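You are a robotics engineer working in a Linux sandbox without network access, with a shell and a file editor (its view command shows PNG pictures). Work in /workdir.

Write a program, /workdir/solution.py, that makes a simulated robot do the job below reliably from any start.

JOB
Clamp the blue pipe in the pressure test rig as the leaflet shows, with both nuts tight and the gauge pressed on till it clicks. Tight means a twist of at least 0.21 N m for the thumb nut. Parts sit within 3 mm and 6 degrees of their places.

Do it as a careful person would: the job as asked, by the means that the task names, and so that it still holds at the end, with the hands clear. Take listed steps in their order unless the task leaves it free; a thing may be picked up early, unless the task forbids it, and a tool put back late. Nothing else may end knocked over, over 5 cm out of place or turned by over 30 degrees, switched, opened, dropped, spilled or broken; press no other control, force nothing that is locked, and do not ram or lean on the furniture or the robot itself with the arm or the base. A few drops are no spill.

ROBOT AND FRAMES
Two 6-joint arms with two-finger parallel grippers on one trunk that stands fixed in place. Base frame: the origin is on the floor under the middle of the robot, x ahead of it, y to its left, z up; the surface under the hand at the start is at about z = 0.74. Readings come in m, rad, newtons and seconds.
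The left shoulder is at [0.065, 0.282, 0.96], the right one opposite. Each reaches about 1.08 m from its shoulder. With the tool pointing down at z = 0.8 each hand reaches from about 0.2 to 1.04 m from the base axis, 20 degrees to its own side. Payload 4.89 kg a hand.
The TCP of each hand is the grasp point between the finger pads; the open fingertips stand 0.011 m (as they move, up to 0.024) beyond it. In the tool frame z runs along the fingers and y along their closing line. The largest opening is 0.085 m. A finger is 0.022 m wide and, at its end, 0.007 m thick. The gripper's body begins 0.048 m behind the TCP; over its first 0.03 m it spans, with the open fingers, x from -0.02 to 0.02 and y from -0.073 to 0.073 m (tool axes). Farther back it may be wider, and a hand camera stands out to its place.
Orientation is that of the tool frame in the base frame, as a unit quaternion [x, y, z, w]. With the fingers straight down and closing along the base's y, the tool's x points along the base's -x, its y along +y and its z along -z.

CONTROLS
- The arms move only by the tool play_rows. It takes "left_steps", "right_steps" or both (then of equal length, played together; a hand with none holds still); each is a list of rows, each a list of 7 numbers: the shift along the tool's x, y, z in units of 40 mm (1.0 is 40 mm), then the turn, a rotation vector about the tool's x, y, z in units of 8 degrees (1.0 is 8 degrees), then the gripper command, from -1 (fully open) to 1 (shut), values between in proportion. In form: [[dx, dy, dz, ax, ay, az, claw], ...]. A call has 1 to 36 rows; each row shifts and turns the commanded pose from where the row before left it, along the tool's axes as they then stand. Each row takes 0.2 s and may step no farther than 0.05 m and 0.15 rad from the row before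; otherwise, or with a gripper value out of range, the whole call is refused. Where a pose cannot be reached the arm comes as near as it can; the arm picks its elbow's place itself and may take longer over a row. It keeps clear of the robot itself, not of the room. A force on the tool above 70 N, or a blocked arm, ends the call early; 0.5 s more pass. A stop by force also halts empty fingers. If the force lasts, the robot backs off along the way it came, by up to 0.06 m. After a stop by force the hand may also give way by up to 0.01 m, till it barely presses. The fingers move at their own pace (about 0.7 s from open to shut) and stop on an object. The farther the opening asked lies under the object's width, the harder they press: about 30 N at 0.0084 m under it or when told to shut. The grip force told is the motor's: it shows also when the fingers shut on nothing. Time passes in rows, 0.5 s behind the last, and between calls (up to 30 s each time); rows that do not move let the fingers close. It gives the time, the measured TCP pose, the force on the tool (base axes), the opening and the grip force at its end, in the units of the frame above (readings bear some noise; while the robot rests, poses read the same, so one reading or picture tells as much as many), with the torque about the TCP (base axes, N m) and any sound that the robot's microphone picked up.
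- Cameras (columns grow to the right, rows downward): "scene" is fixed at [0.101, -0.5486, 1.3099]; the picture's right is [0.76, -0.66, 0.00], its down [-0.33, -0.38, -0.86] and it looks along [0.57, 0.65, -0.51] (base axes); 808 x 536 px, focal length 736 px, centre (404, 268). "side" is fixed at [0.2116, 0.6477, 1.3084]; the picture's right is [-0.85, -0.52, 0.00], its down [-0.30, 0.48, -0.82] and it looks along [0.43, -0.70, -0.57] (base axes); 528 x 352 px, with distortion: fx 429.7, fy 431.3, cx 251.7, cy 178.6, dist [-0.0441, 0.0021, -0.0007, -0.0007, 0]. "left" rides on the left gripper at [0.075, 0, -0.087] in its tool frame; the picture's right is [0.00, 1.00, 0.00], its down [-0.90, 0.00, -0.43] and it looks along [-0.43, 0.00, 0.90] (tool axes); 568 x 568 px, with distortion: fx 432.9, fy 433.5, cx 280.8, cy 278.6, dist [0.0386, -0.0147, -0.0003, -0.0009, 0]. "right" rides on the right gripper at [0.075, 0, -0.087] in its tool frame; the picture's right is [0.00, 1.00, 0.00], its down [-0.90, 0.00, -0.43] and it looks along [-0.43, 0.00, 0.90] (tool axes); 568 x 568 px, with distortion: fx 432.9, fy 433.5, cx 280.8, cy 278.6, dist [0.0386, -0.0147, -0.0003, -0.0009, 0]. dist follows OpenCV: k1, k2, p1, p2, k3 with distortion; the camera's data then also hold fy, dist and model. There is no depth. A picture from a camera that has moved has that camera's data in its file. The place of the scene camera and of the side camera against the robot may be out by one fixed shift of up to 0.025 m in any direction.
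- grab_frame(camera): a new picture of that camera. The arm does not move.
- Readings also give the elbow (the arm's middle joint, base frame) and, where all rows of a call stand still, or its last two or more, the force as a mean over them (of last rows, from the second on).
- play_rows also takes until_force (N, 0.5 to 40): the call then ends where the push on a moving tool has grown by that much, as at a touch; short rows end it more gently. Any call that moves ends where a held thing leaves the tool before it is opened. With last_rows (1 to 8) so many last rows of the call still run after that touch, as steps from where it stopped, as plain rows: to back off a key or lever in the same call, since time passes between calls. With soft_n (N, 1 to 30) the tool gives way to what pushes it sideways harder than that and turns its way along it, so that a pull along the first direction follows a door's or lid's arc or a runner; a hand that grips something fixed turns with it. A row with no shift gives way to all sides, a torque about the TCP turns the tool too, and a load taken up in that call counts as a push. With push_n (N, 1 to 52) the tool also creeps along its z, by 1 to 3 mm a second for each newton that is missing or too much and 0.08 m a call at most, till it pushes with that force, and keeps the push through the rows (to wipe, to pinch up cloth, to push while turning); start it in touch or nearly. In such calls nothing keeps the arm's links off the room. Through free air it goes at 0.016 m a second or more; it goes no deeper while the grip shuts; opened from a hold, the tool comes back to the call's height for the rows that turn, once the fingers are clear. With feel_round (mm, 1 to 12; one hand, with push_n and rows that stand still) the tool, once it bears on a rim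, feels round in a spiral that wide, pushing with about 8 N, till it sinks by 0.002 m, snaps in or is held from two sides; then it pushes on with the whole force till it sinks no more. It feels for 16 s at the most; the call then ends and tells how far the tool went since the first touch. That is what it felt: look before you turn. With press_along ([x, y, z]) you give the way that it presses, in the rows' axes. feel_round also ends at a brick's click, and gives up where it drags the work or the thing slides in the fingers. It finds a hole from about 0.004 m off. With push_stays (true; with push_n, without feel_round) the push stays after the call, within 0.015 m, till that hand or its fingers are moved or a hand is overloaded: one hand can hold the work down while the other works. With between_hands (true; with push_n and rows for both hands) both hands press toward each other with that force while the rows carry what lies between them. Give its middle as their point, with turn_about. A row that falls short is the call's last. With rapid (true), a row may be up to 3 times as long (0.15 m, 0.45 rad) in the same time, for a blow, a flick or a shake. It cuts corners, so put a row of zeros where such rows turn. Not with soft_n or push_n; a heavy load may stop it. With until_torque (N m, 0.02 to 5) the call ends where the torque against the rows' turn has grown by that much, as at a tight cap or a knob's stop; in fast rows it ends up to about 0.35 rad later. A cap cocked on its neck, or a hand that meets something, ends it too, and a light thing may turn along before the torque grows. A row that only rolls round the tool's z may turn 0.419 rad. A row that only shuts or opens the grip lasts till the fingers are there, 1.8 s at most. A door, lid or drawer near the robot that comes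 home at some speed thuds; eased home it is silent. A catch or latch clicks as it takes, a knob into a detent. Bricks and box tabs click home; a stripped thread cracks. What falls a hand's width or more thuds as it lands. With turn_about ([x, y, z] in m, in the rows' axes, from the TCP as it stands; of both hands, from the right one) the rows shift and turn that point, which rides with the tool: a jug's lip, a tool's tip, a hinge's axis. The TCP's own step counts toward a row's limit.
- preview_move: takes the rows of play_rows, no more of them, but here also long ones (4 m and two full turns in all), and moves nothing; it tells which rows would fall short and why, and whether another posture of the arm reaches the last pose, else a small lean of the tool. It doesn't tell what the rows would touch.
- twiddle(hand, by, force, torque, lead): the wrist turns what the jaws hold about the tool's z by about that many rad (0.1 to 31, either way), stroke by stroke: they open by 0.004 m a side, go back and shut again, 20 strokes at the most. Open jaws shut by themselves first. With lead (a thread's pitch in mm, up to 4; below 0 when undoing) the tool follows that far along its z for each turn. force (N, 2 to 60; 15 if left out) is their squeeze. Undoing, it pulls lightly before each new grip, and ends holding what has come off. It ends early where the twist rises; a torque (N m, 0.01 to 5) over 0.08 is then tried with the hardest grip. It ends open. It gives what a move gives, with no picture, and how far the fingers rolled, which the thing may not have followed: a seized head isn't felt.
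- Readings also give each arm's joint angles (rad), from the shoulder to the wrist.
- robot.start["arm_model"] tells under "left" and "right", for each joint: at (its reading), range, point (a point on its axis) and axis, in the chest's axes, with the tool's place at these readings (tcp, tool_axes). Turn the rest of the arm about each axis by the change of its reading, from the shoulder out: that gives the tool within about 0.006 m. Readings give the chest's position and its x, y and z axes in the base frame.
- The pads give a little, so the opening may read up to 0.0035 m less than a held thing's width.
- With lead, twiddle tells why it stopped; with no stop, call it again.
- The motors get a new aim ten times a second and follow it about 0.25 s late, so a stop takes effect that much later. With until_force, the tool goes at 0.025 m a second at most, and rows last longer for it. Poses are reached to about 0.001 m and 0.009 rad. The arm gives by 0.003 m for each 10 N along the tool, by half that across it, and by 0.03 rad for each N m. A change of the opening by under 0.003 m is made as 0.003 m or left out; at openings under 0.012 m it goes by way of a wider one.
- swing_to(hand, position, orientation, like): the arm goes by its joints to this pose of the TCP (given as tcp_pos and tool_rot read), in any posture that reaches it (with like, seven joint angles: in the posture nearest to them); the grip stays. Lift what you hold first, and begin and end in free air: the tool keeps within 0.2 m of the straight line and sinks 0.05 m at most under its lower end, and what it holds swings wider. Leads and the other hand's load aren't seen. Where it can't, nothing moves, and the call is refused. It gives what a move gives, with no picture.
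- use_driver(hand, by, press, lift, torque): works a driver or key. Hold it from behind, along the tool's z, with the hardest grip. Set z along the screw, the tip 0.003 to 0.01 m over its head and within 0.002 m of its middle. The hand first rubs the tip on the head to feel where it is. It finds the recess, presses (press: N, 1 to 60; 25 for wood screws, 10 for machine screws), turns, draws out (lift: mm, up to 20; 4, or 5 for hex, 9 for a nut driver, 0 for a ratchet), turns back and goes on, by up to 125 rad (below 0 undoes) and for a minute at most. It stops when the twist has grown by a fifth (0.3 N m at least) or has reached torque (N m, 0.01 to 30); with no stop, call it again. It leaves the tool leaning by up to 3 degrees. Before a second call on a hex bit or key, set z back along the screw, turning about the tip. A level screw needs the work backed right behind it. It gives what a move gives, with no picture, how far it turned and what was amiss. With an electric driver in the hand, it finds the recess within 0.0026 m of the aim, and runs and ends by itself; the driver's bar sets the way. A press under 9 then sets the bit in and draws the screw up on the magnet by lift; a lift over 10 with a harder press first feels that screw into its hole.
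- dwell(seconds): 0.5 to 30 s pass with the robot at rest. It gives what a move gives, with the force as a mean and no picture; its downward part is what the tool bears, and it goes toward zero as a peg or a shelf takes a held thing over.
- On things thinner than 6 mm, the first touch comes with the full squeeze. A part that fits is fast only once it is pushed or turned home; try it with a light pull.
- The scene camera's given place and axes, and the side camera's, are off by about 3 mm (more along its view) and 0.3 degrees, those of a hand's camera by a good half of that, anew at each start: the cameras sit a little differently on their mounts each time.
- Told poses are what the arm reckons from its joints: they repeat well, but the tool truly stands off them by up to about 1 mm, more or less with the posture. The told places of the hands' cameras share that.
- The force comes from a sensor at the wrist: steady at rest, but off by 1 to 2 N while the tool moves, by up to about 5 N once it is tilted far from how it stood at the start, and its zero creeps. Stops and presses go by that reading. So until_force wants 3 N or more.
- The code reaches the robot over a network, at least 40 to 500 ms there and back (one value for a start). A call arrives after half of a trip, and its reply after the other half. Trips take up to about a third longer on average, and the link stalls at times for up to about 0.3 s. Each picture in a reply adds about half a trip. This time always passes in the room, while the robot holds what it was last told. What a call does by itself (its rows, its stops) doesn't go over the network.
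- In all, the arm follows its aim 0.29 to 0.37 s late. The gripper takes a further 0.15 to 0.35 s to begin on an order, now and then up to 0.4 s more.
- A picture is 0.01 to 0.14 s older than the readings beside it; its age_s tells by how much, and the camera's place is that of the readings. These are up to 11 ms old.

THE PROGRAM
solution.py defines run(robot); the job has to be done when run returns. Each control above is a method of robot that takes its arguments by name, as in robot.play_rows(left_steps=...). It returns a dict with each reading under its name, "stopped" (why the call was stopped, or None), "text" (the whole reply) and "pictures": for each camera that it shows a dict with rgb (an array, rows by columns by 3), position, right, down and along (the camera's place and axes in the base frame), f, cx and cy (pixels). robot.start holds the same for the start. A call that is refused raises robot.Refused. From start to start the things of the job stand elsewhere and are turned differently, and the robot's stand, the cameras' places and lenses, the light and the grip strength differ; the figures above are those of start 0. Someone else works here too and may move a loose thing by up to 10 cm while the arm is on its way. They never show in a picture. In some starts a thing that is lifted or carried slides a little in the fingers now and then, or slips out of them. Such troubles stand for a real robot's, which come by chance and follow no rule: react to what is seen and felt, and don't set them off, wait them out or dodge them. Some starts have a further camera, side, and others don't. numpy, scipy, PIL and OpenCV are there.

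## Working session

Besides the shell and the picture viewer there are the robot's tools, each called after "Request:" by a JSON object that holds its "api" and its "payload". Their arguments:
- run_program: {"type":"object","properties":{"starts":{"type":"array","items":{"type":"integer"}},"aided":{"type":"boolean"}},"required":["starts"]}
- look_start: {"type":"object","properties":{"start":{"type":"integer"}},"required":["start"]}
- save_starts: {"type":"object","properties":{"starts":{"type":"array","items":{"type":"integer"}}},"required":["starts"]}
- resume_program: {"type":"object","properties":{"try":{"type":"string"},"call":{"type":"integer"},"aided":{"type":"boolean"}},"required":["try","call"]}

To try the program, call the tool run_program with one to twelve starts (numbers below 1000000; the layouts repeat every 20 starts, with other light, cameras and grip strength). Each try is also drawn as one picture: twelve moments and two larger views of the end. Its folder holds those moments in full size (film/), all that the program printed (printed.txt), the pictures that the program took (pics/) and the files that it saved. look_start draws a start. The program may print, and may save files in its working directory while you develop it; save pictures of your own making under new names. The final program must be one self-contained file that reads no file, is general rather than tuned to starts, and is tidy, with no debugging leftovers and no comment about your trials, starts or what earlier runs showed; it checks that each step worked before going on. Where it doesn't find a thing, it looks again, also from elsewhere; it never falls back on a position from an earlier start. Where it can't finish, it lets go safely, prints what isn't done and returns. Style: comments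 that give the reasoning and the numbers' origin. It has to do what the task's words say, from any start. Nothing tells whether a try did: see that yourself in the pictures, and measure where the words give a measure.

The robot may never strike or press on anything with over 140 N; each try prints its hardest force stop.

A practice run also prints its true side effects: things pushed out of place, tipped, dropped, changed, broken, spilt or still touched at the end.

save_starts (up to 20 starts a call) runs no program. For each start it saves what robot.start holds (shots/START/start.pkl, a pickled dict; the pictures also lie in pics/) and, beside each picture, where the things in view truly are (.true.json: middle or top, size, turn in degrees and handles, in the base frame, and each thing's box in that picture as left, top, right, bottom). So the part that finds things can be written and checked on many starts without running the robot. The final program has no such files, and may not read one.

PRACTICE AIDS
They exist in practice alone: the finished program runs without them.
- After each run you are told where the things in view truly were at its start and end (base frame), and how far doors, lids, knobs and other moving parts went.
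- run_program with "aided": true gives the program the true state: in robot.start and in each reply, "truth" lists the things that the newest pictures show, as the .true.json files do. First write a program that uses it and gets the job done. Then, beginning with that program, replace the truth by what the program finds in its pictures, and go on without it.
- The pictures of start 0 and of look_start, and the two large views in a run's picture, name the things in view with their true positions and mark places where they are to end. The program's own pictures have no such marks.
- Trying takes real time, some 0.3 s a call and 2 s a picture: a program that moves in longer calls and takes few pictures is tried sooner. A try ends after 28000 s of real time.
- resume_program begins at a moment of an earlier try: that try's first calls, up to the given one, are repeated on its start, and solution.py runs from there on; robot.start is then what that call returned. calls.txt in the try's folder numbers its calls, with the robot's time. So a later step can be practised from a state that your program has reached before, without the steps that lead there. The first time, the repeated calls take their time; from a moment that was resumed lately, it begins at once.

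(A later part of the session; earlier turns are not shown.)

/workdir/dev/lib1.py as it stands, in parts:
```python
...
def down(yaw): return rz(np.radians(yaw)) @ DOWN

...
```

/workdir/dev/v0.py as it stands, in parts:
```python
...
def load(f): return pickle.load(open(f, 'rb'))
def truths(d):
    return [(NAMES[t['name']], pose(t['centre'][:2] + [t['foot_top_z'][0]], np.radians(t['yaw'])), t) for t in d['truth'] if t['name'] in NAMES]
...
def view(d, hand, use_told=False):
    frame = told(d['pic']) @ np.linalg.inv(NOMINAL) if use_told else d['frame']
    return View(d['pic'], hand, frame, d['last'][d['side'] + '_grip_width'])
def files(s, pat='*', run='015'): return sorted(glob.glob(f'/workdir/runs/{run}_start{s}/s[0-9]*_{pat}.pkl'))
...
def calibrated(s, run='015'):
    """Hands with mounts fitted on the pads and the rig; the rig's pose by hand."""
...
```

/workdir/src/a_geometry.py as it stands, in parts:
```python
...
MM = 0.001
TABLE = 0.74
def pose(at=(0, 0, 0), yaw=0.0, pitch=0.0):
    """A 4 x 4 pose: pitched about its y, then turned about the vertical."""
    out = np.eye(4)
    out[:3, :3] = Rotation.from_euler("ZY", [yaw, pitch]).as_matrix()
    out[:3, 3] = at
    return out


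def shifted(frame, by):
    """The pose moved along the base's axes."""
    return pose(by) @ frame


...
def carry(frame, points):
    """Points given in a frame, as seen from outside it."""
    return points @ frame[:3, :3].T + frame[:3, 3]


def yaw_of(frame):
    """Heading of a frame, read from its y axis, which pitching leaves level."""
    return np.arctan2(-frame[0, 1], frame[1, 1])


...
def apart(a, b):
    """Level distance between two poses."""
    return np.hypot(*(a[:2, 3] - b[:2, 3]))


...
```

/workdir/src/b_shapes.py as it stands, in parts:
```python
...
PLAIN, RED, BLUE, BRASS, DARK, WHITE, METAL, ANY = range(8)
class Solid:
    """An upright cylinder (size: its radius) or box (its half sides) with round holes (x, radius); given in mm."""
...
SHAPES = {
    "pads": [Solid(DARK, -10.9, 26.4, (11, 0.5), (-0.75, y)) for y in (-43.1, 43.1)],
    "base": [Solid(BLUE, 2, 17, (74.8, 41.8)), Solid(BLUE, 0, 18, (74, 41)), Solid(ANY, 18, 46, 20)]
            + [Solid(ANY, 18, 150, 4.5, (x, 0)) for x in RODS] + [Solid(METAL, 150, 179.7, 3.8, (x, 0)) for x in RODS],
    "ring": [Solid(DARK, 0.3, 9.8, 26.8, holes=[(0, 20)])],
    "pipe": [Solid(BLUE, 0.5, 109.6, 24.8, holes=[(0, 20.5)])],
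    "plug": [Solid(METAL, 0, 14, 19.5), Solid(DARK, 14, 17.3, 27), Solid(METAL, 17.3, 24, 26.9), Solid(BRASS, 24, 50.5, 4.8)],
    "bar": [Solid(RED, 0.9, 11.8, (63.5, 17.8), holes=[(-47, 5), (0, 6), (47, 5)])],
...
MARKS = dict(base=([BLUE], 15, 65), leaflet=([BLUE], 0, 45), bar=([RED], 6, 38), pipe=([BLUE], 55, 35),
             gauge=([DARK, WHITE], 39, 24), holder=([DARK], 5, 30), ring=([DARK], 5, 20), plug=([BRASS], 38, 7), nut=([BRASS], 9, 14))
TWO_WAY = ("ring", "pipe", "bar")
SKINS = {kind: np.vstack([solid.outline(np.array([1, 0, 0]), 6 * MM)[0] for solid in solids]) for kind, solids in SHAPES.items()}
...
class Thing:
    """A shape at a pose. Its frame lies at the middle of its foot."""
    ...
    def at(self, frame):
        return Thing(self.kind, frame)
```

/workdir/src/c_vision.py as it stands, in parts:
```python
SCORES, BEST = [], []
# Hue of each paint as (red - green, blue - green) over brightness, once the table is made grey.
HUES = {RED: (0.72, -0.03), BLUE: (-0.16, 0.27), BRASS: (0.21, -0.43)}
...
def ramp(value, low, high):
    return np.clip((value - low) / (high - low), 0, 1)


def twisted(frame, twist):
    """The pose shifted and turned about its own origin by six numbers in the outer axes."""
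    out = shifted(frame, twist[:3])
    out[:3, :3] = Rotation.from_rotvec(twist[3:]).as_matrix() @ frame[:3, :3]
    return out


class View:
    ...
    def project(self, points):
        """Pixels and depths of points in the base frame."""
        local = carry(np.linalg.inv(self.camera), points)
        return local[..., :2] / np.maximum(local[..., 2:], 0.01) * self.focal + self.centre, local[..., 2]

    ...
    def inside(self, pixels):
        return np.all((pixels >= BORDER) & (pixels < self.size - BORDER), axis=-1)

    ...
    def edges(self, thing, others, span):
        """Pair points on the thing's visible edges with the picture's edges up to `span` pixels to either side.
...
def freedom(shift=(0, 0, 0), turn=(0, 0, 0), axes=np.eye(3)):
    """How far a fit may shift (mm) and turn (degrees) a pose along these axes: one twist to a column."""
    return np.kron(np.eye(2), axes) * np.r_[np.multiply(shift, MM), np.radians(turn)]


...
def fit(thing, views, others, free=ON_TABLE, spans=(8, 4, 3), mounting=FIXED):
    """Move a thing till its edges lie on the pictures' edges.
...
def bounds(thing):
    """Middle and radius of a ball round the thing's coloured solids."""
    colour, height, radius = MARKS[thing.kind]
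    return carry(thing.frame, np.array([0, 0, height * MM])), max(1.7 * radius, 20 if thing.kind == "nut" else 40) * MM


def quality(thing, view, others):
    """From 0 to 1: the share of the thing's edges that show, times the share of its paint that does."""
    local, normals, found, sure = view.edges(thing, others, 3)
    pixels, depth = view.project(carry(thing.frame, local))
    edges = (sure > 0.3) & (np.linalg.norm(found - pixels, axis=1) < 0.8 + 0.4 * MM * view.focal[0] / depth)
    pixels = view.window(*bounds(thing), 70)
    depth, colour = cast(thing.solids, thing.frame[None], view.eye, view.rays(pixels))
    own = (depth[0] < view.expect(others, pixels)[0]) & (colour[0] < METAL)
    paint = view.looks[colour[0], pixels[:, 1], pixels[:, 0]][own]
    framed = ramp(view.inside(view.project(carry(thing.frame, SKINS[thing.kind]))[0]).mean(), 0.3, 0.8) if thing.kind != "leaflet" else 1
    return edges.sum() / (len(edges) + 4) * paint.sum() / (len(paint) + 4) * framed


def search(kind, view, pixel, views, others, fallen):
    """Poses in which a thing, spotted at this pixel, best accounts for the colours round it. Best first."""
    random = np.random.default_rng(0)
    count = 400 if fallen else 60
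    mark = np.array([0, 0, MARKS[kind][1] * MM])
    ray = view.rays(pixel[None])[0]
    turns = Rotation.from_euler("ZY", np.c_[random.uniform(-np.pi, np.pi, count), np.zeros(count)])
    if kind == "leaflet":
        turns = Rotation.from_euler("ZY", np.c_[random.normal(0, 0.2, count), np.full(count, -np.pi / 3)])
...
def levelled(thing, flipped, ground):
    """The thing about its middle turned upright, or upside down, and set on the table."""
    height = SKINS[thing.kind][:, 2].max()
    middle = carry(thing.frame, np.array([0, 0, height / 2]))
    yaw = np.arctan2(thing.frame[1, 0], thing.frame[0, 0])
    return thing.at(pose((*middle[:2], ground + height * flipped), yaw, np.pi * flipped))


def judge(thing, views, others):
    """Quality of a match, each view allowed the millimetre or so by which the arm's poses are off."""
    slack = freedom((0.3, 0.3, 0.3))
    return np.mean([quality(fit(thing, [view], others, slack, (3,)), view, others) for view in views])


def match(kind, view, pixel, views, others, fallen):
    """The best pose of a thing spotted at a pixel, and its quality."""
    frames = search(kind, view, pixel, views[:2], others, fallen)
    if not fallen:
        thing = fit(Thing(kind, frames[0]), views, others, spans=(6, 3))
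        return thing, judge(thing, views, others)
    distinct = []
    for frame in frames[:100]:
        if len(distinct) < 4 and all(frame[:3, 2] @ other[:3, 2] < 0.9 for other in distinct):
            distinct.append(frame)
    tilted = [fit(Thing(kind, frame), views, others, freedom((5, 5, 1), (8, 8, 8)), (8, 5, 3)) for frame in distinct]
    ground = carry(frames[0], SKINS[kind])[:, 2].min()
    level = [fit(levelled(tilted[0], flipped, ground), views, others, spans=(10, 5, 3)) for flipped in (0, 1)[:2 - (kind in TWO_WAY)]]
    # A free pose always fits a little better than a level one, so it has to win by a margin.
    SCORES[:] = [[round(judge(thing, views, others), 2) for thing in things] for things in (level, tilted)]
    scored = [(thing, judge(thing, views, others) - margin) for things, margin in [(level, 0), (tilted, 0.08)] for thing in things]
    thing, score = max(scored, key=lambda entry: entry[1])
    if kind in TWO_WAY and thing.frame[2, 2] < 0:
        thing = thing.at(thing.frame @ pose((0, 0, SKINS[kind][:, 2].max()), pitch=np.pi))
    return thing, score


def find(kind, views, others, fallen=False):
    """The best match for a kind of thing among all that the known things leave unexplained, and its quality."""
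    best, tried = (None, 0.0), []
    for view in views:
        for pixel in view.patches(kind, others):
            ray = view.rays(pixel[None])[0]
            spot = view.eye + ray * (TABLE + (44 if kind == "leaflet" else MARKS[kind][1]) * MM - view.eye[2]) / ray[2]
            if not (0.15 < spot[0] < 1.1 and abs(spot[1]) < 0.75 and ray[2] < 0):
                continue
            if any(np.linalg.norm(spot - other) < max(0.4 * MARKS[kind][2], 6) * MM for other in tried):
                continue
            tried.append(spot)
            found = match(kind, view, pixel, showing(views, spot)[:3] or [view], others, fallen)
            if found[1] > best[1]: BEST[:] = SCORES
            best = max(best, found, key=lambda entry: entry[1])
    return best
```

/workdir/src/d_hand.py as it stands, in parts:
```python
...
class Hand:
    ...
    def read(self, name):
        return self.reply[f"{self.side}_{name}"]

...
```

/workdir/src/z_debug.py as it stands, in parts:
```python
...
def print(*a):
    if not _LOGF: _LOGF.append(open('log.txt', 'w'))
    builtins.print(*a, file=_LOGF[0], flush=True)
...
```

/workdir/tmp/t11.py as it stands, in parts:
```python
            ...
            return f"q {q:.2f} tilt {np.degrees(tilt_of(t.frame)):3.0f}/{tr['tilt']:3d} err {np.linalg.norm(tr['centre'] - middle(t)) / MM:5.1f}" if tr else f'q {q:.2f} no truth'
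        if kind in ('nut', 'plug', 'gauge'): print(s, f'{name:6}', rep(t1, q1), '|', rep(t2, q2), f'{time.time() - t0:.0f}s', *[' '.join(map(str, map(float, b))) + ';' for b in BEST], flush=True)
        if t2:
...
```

View /workdir/tmp/a.png

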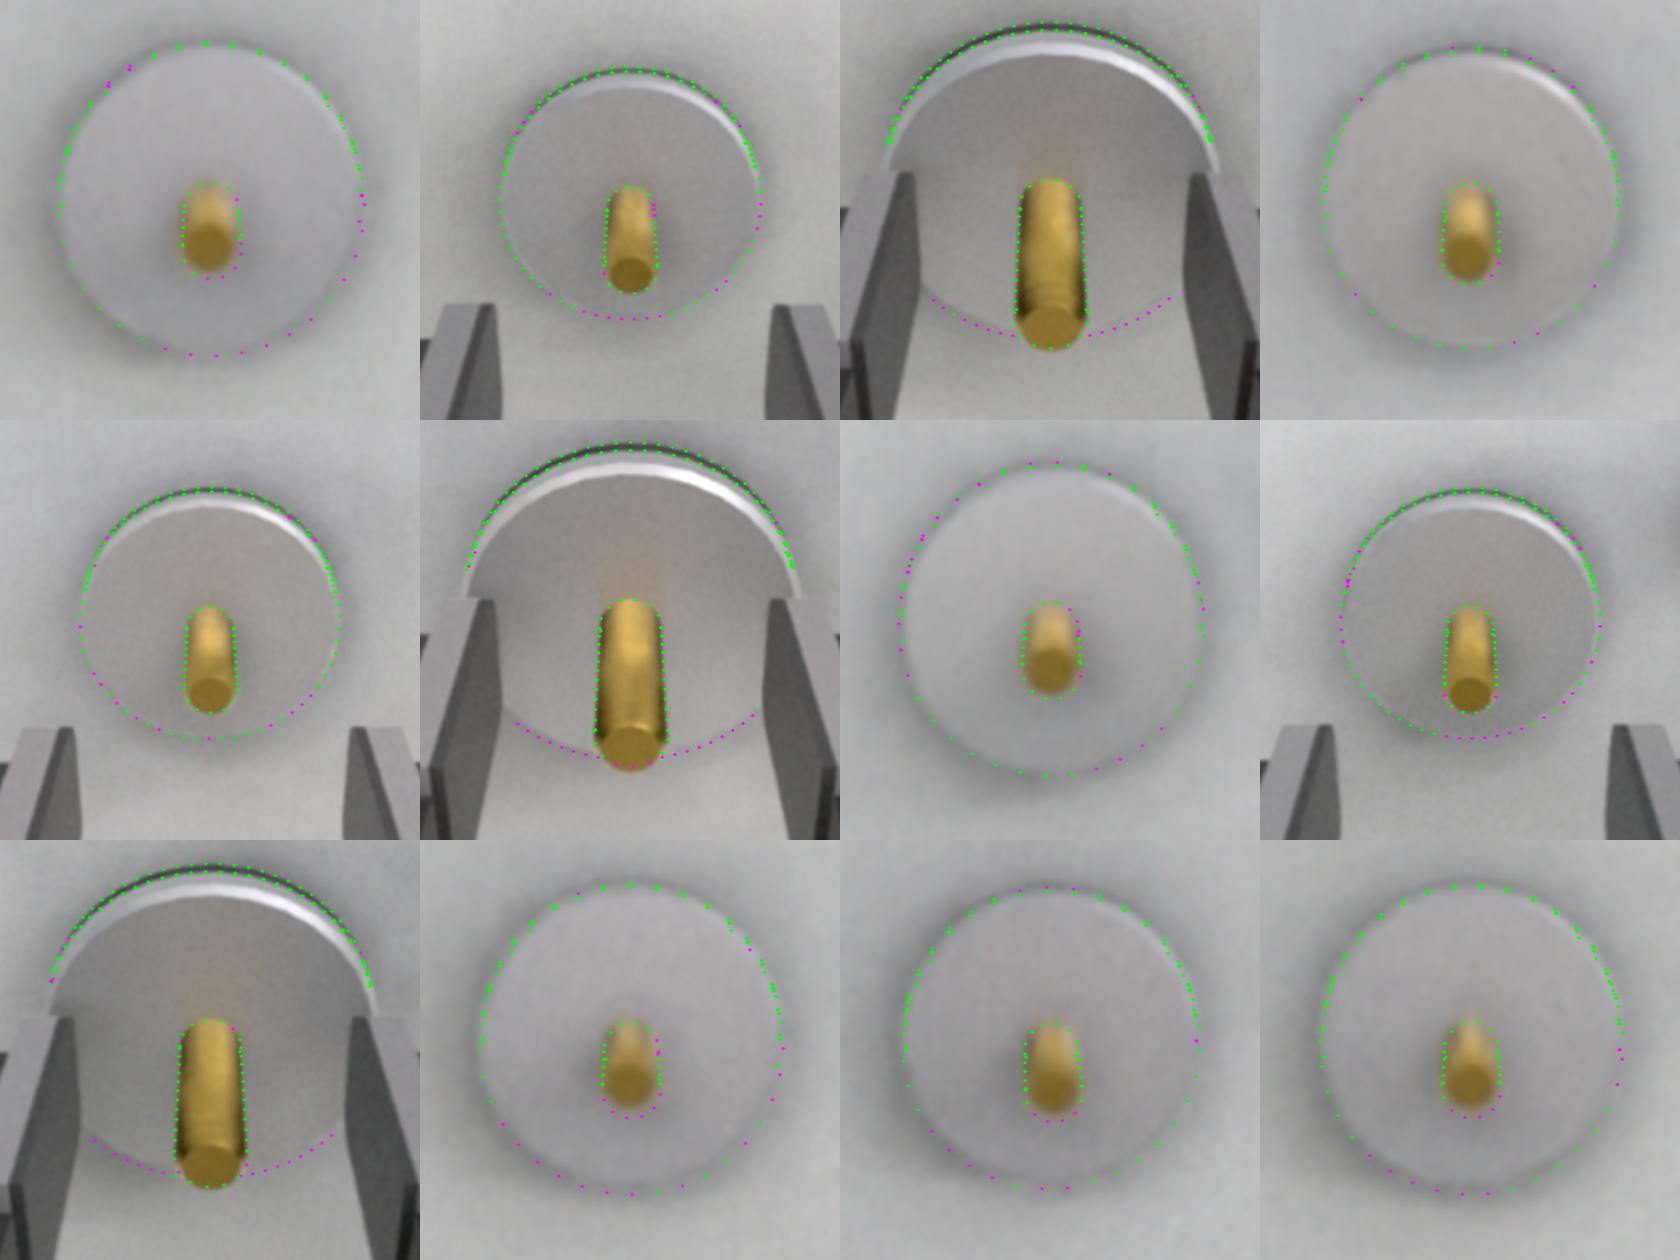

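```bash
cd /workdir; python3 - <<'EOF'
s = open('src/b_shapes.py').read()
s = s.replace("Solid(DARK, 14, 17.3, 27), Solid(METAL, 17.3, 24, 26.9), Solid(BRASS, 24, 50.5, 4.8)]", "Solid(DARK, 14, 17.4, 27), Solid(METAL, 17.4, 22.3, 26.95), Solid(METAL, 22.3, 24, 24.5),\n             Solid(BRASS, 24, 50.3, 4.7)]")
open('src/b_shapes.py', 'w').write(s)
s = open('src/c_vision.py').read()
s = s.replace("& (colour[0] < METAL)", "& np.isin(colour[0], MARKS[thing.kind][0])")
a = s.index("    framed = ramp("); b = s.index("def search")
s = s[:a] + '''    return edges.sum() / (len(edges) + 4) * paint.sum() / (len(paint) + 4)


''' + s[b:]
a = s.index("def judge"); b = s.index("def match")
s = s[:a] + '''def judge(thing, views, others):
    """Quality of a match over the views that frame the thing, each allowed the millimetre by which the arm is off."""
    skin = carry(thing.frame, SKINS[thing.kind])
    skin = skin[np.linalg.norm(skin - bounds(thing)[0], axis=1) < 1.1 * bounds(thing)[1]]
    framed = np.array([ramp(view.inside(view.project(skin)[0]).mean(), 0.3, 0.8) for view in views])
    qualities = [quality(fit(thing, [view], others, freedom((0.3, 0.3, 0.3)), (3,)), view, others) for view in views]
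    return framed @ qualities / max(1, framed.sum())


def either_way_up(thing, views, others):
    """A level thing fitted upright or upside down, whichever suits, and its quality.

    A nut's outline is the same both ways, but lies 4 mm lower when it is upside down. So a
    match also loses by how far a fit of free height moves it off its ground."""
    ground = carry(thing.frame, SKINS[thing.kind])[:, 2].min()
    scored = []
    for flipped in (False,) if thing.kind in TWO_WAY else (False, True):
        level = fit(levelled(thing, flipped, ground), views, others, spans=(12, 6, 3))
        rise = fit(level, views, others, freedom((5, 5, 5)), (5, 3)).frame[2, 3] - level.frame[2, 3]
        score = judge(level, views, others)
        scored.append((score - 0.04 * abs(rise) / MM, score, level))
    _, score, level = max(scored, key=lambda entry: entry[0])
    SCORES[:] = [[round(e[0], 2) for e in scored]]
    return level, score


''' + s[b:]
a = s.index("    ground = carry(frames[0]"); b = s.index("def find")
s = s[:a] + '''    thing, score = max(((thing, judge(thing, views, others)) for thing in tilted), key=lambda entry: entry[1])
    ground = carry(frames[0], SKINS[kind])[:, 2].min()
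    level, level_score = either_way_up(levelled(thing, False, ground), views, others)
    # A free pose always fits a little better than a level one, the more so the less it differs from it.
    if level_score > score - (0.3 if abs(thing.frame[2, 2]) > 0.985 else 0.12):
        return level, level_score
    if kind in TWO_WAY and thing.frame[2, 2] < 0:
        thing = thing.at(thing.frame @ pose((0, 0, SKINS[kind][:, 2].max()), pitch=np.pi))
    return thing, score


''' + s[b:]
open('src/c_vision.py', 'w').write(s)
EOF
cat >> tmp/t12.py <<'EOF'
exec(open('/workdir/dev/v0.py').read())
for s in range(12):
    hands, bases = calibrated(s); out = ''
    for f in files(s, 'low_nut*') + files(s, 'round_nut*'):
        d = load(f); v = view(d, hands[d['side']]); T = [Thing(k, F) for k, F, t in truths(d) if k in SHAPES and k != 'leaflet']
        t = min([a for a in T if a.kind == 'nut'], key=lambda a: apart(a.frame, v.frame))
        either_way_up(t, [v], [o for o in T if o is not t]); out += f" {d['tag'][0]} {SCORES[0][0]:.2f}/{SCORES[0][1]:.2f}"
    print(s, out)
EOF
sed -i "s/if kind in ('nut', 'plug', 'gauge'): print/if kind in ('nut', 'plug', 'ring'): print/" tmp/t11.py
python3 tmp/t11.py tmp/b.png 16 17 18 19 > tmp/o.txt 2>&1 & python3 tmp/t11.py tmp/a.png 12 13 14 15; wait; cat tmp/o.txt; python3 tmp/t7.py > tmp/o.txt & python3 tmp/t12.py; wait; cut -c1-200 tmp/o.txt | sed 's/ [0-9.]*\// /g'
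```

```text
12 nut 1  q 0.87 tilt  85/ 90 err   1.7 | q 0.59 tilt  97/ 90 err   1.6 2s 0.1 0.11;
12 plug   q 0.54 tilt   0/  0 err   1.0 | q 0.58 tilt   0/  0 err   1.1 2s 0.47 -0.03;
12 ring   q 0.85 tilt   0/180 err   2.3 | q 0.92 tilt   0/180 err   1.5 2s 0.87;
13 nut 1  q 0.80 tilt   0/  0 err   0.3 | q 0.83 tilt   0/  0 err   0.4 1s 0.79 0.6;
13 plug   q 0.55 tilt   0/  0 err   0.9 | q 0.45 tilt   0/  0 err   1.1 1s 0.32 -0.05;
13 nut 2  q 0.81 tilt 180/  0 err   1.5 | q 0.80 tilt   0/  0 err   0.9 1s 0.77 0.61;
13 ring   q 0.88 tilt  90/ 90 err   0.8 | q 0.91 tilt  90/ 90 err   0.5 5s -0.05;
14 weak holder 0.39515690409340687
14 weak plug 0.4121513547036895
14 nut 1  q 0.88 tilt 180/  0 err   2.1 | q 0.88 tilt 166/  0 err   6.2 3s 0.64 0.4;
14 plug   q 0.49 tilt   0/  0 err   1.6 | q 0.54 tilt   0/  0 err   0.9 3s 0.53 -0.11;
14 nut 2  q 0.84 tilt 180/  0 err   1.8 | q 0.69 tilt   0/  0 err   0.9 2s 0.65 0.35;
14 ring   q 0.51 tilt   0/ 18 err   7.9 | q 0.63 tilt  17/ 18 err   0.8 4s 0.33;
15 nut 1  q 0.80 tilt 180/  0 err   0.3 | q 0.82 tilt   0/  0 err   1.1 2s 0.78 0.52;
15 plug   q 0.49 tilt   0/  0 err   1.1 | q 0.50 tilt   0/  0 err   1.3 2s 0.31 -0.0;
15 nut 2  q 0.90 tilt  90/ 90 err   1.6 | q 0.65 tilt  97/ 90 err   1.5 1s -0.01 0.13;
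15 ring   q 0.77 tilt   0/180 err   0.2 | q 0.82 tilt   0/180 err   0.5 3s 0.78;
16 nut 1  q 0.55 tilt 180/  0 err   1.7 | q 0.61 tilt 137/  0 err   8.4 1s 0.27 0.17;
16 plug   q 0.48 tilt   0/  0 err   2.2 | q 0.51 tilt   0/  0 err   1.1 2s 0.43 -0.01;
16 nut 2  q 0.78 tilt 180/180 err   0.3 | q 0.72 tilt 180/180 err   0.4 2s 0.55 0.67;
16 ring   q 0.79 tilt   0/  0 err   0.4 | q 0.87 tilt   0/  0 err   0.5 2s 0.85;
17 weak nut 0.416078438532674
17 nut 1  q 0.84 tilt 180/180 err   0.5 | q 0.78 tilt 180/180 err   0.4 2s 0.57 0.76;
17 plug   q 0.48 tilt   0/  0 err   1.3 | q 0.40 tilt   0/  0 err   0.9 3s 0.29 -0.02;
17 nut 2  q 0.89 tilt  88/ 90 err   2.1 | q 0.78 tilt  89/ 90 err   2.0 2s 0.02 0.03;
17 ring   q 0.78 tilt   0/  0 err   1.2 | q 0.83 tilt   0/  0 err   0.5 6s 0.8;
18 nut 1  q 0.85 tilt 180/  0 err   0.4 | q 0.81 tilt   0/  0 err   0.7 2s 0.77 0.55;
18 plug   q 0.53 tilt   0/  0 err   1.0 | q 0.45 tilt   0/  0 err   0.9 2s 0.34 -0.15;
18 nut 2  q 0.79 tilt 180/  0 err   1.5 | q 0.79 tilt   0/  0 err   0.6 4s 0.76 0.58;
18 ring   q 0.21 tilt   0/180 err 236.5 | q 0.89 tilt   0/180 err   0.4 3s 0.88;
19 nut 1  q 0.64 tilt   0/180 err   2.4 | q 0.75 tilt 180/180 err   0.3 2s 0.41 0.68;
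19 plug   q 0.50 tilt   0/  0 err   2.0 | q 0.48 tilt   0/  0 err   1.5 3s 0.35 -0.09;
19 ring   q 0.70 tilt   0/156 err  11.2 | q 0.88 tilt  22/156 err   2.1 2s 0.26;
0  l 0.81/0.37 l 0.78/0.34 r 0.90/0.45 r 0.88/0.47
1  l 0.82/0.34 l 0.84/0.40 r 0.89/0.32 r 0.89/0.36
2  l 0.79/0.38 l 0.77/0.37 r 0.90/0.34 r 0.85/0.39
3  l 0.77/0.38 l 0.76/0.34 r 0.88/0.34 r 0.88/0.39
4  l 0.74/0.30 l 0.76/0.16 l 0.75/0.27 r 0.86/0.31 r 0.89/0.38
5  l 0.75/0.37 l 0.78/0.49 r 0.90/0.36 r 0.88/0.47
6  l 0.73/0.25 l 0.80/0.48 r 0.89/0.37 r 0.89/0.31
7 
8 
9  l 0.76/0.31 l 0.81/0.42 r 0.88/0.31 r 0.91/0.36
10  l 0.82/0.39 l 0.74/0.28 r 0.91/0.49 r 0.87/0.34
11  l 0.72/0.35 l 0.83/0.35 r 0.88/0.60 r 0.87/0.41
0  bas 0.90/0.10 lea 0.68/0.09 bar 0.81/0.00 pip 0.88/0.33 gau 0.75/0.06 hol 0.77/0.17 rin 0.85/0.07 plu 0.63/0.24 nut 0.62/0.00 nut 0.59/0.00 7s
1  bas 0.76/0.20 lea 0.69/0.00 bar 0.65/0.00 pip 0.78/0.03 gau 0.73/0.05 hol 0.72/0.24 rin 0.85/0.02 plu 0.68/0.15 nut 0.66/0.14 nut 0.58/0.14 8s
2  bas 0.90/0.06 lea 0.67/0.05 bar 0.78/0.00 pip 0.79/0.01 gau 0.77/0.09 hol 0.59/0.21 rin 0.79/0.04 plu 0.61/0.14 nut 0.78/0.00 nut 0.74/0.00 8s
3  bas 0.78/0.32 lea 0.66/0.14 bar 0.93/0.37 pip 0.80/0.25 gau 0.75/0.05 hol 0.75/0.15 rin 0.86/0.15 plu 0.59/0.13 nut 0.67/0.00 nut 0.67/0.00 8s
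4  bas 0.81/0.28 lea 0.65/0.13 bar 0.77/0.00 pip 0.69/0.32 gau 0.60/0.09 hol 0.62/0.24 rin 0.65/0.10 plu 0.66/0.13 nut 0.57/0.00 nut 0.47/0.00 9s
5  bas 0.76/0.11 lea 0.67/0.19 bar 0.53/0.00 pip 0.80/0.25 gau 0.75/0.08 hol 0.63/0.18 rin 0.84/0.06 plu 0.70/0.12 nut 0.69/0.00 nut 0.67/0.00 8s
6  bas 0.73/0.22 lea 0.70/0.10 bar 0.80/0.00 pip 0.84/0.15 gau 0.74/0.07 hol 0.74/0.22 rin 0.85/0.12 plu 0.55/0.18 nut 0.60/0.18 nut 0.58/0.18 8s
7  bas 0.79/0.24 lea 0.72/0.14 bar 0.88/0.30 pip 0.80/0.29 gau 0.81/0.07 hol 0.69/0.11 rin 0.85/0.13 plu 0.70/0.22 nut 0.73/0.17 nut 0.68/0.17 8s
8  bas 0.86/0.07 lea 0.68/0.04 bar 0.73/0.00 pip 0.69/0.03 gau 0.73/0.04 hol 0.64/0.14 rin 0.81/0.09 plu 0.50/0.17 nut 0.55/0.00 nut 0.52/0.00 8s
9  bas 0.74/0.06 lea 0.66/0.05 bar 0.82/0.00 pip 0.68/0.22 gau 0.72/0.11 hol 0.77/0.14 rin 0.51/0.08 plu 0.63/0.13 nut 0.61/0.00 nut 0.59/0.00 9s
10  bas 0.72/0.18 lea 0.56/0.10 bar 0.72/0.36 pip 0.87/0.28 gau 0.80/0.08 hol 0.51/0.23 rin 0.82/0.05 plu 0.65/0.17 nut 0.56/0.00 nut 0.56/0.00 7s
11  bas 0.75/0.14 lea 0.69/0.09 bar 0.85/0.00 pip 0.77/0.24 gau 0.64/0.08 hol 0.66/0.16 rin 0.66/0.09 plu 0.56/0.15 nut 0.77/0.00 nut 0.66/0.00 9s
```

```bash
cd /workdir; python3 - <<'EOF'
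s = open('src/c_vision.py').read()
s = s.replace("SCORES, BEST = [], []\n", "").replace("    SCORES[:] = [[round(e[0], 2) for e in scored]]\n", "").replace("            if found[1] > best[1]: BEST[:] = SCORES\n", "")
s += '''

def in_fingers(thing, view, others):
    """A held thing fitted where it was, or where it may have slid or swung to, and its quality."""
    axes = view.frame[:3, :3]
    pads = carry(view.frame, np.array([0, 0, -15 * MM]))
    best = (thing, 0.0)
    for swing, slide in [(swing, slide) for swing in (0, -12, 12, -25, 25) for slide in (0, 5, 10)]:
        about = pose(pads)
        start = shifted(twisted(about, np.r_[0, 0, 0, axes[:, 1] * np.radians(swing)]) @ np.linalg.inv(about) @ thing.frame, (0, 0, -slide * MM))
        found = fit(thing.at(start), [view], others, freedom((3, 0.3, 3), (0.3, 3, 0.3), axes), (10, 6, 3, 3))
        best = max(best, (found, quality(found, view, others)), key=lambda entry: entry[1])
        if best[1] > 0.6:
            break
    return best
'''
open('src/c_vision.py', 'w').write(s)
EOF
cat > tmp/t13.py <<'EOF'
exec(open('/workdir/dev/v0.py').read())
import collections
E = collections.defaultdict(list)
SEAT = dict(ring=18, pipe=28, plug=124, bar=148, nut=167, gauge=160)
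for s in range(12):
    hands, bases = calibrated(s)
    for f in files(s):
        d = load(f); tag = d['tag'].split()
        if tag[0] not in sys.argv: continue
        kind = tag[1]; v = view(d, hands[d['side']]); T = [(Thing(k, F), t) for k, F, t in truths(d) if k in SHAPES and k != 'leaflet']
        t, tr = min([a for a in T if a[0].kind == kind], key=lambda a: apart(a[0].frame, v.frame), default=(None, None))
        if t is None: continue
        others = [a[0] for a in T if a[0] is not t]; D = np.linalg.inv(v.frame)
        if tag[0] == 'done':
            b = bases[d['side']]; others = [b] + [o for o in others if o.kind != 'base']
            st = t.at(pose((*t.frame[:2, 3] + (.001, -.001), TABLE + SEAT[kind] * MM), yaw_of(t.frame)))
            t2 = fit(st, [v], others, freedom((3, 3, 3), (3, 3, 3)), (10, 6, 3)); q = quality(t2, v, others)
        else:
            if kind == 'ring' and abs(d['held'][1][1, 3]) < .01: continue
            t2, q = in_fingers(Thing(kind, v.frame @ d['held'][1]), v, others)
        h = np.array([0, 0, SKINS[kind][:, 2].max() / 2])
        e = np.r_[(carry(D, carry(t2.frame, h)) - carry(D, np.array(tr['centre']))) / MM, np.degrees((D @ t2.frame)[:2, 2]), q]
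        if tr['tilt'] > 2 or q < .55 or np.abs(e[:3]).max() > 2.5: print(s, d['n'], d['tag'], e, 'tilt', tr['tilt'], 'w', d['last'][d['side'] + '_grip_width'])
        else: E[kind, tag[0] if tag[0] == 'done' else 'held'].append(e)
for k in sorted(E): print(k, len(E[k]), np.median(E[k], 0), np.std(E[k], 0), np.min(E[k], 0)[-1].round(2))
EOF
python3 tmp/t13.py done > tmp/o.txt & python3 tmp/t13.py lifted over near down; wait; cat tmp/o.txt
```

```text
0 73 lifted gauge [-56.2   73.11 105.66 -25.8   -0.17   0.03] tilt 179 w 0.028
2 55 down nut 1 [-1.9   0.18  2.31  4.04  0.01  0.54] tilt 0 w 0.0279
2 67 down nut 2 [ 0.91 -0.31 -0.89 -0.08  0.    0.53] tilt 0 w 0.0272
3 72 down nut 2 [  3.91   0.02   2.89 -27.91  -0.03   0.56] tilt 0 w 0.0281
4 76 over gauge [-0.23 -0.11 -1.23  0.82 -0.14  0.52] tilt 0 w 0.0496
4 77 near gauge [-0.23 -0.34 -1.12  0.82 -0.13  0.52] tilt 0 w 0.0496
5 15 near ring [ 1.14 -0.08 -2.58  0.66 -0.01  0.68] tilt 0 w 0.0093
5 43 lifted bar [-0.87 -2.86 96.52 24.9  -0.    0.01] tilt 0 w 0.0
6 35 over plug [ 0.62 -0.18 -3.33  0.68 -0.01  0.66] tilt 0 w 0.0096
6 74 lifted gauge [ 0.47  0.09 -0.27 -0.11  0.05  0.49] tilt 0 w 0.0491
8 14 over ring [-32.    50.25 181.02  23.8    0.     0.01] tilt 38 w 0.0
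11 16 down ring [ 1.94 -0.39 -1.43 11.14 -0.01  0.4 ] tilt 0 w 0.0088
11 34 lifted plug [ -0.55   0.31 137.65   0.    -0.     0.  ] tilt 0 w 0.0
11 89 near gauge [0.27 0.44 0.83 0.21 0.04 0.49] tilt 0 w 0.0496
11 90 down gauge [0.83 0.54 1.07 0.28 0.02 0.48] tilt 0 w 0.0496
('bar', 'held') 50 [ 0.13  0.16  0.04  0.26 -0.02  0.89] [0.6  0.38 0.43 0.24 0.04 0.04] 0.81
('gauge', 'held') 27 [-0.05  0.1   0.13  0.3   0.01  0.62] [0.45 0.41 0.67 0.28 0.07 0.04] 0.56
('nut', 'held') 77 [-0.84  0.04  0.67  0.34 -0.    0.86] [0.53 0.33 0.49 1.41 0.01 0.11] 0.55
('pipe', 'held') 42 [-0.23  0.17  0.07  0.13 -0.01  0.91] [0.43 0.51 0.46 0.26 0.1  0.06] 0.69
('plug', 'held') 39 [ 0.12  0.11 -0.3  -0.14  0.    0.8 ] [0.38 0.42 0.61 0.45 0.02 0.05] 0.7
('ring', 'held') 11 [-0.06 -0.14  0.17 -0.26 -0.04  0.85] [0.39 0.34 0.94 0.54 0.06 0.05] 0.75
2 68 done nut 2 [-0.41 -0.38  1.56  1.65 -0.59  0.51] tilt 0 w 0.0412
3 20 done ring [  3.46   1.31 -16.51  -0.31   0.12   0.39] tilt 28 w 0.0601
4 20 done ring [  3.61  -1.49 -31.26   6.14  -1.24   0.  ] tilt 18 w 0.06
4 38 done plug [ 1.2   0.22 -3.4  -0.18  1.11  0.78] tilt 0 w 0.0237
9 38 done plug [ 1.32 -0.61 -3.43  0.33  0.24  0.78] tilt 0 w 0.0236
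('bar', 'done') 10 [0.39 0.12 0.37 0.54 0.07 0.92] [0.44 0.45 0.52 0.2  0.14 0.02] 0.89
('gauge', 'done') 8 [-0.33  0.05  0.75  0.85 -0.14  0.76] [0.62 0.18 0.39 0.21 0.4  0.02] 0.74
('nut', 'done') 19 [-0.95 -0.11  1.58  0.51  0.05  0.62] [0.62 0.47 0.54 1.5  1.15 0.08] 0.57
('pipe', 'done') 10 [-0.22  0.16  0.38  0.16  0.    0.7 ] [0.37 0.42 0.36 0.1  0.11 0.04] 0.67
('plug', 'done') 8 [ 0.39  0.   -1.39  0.08  0.37  0.8 ] [0.49 0.38 0.26 0.34 0.35 0.01] 0.78
('ring', 'done') 8 [-0.63  0.14  1.02 -0.47  0.12  0.8 ] [0.37 0.3  0.21 0.22 0.34 0.06] 0.68
```

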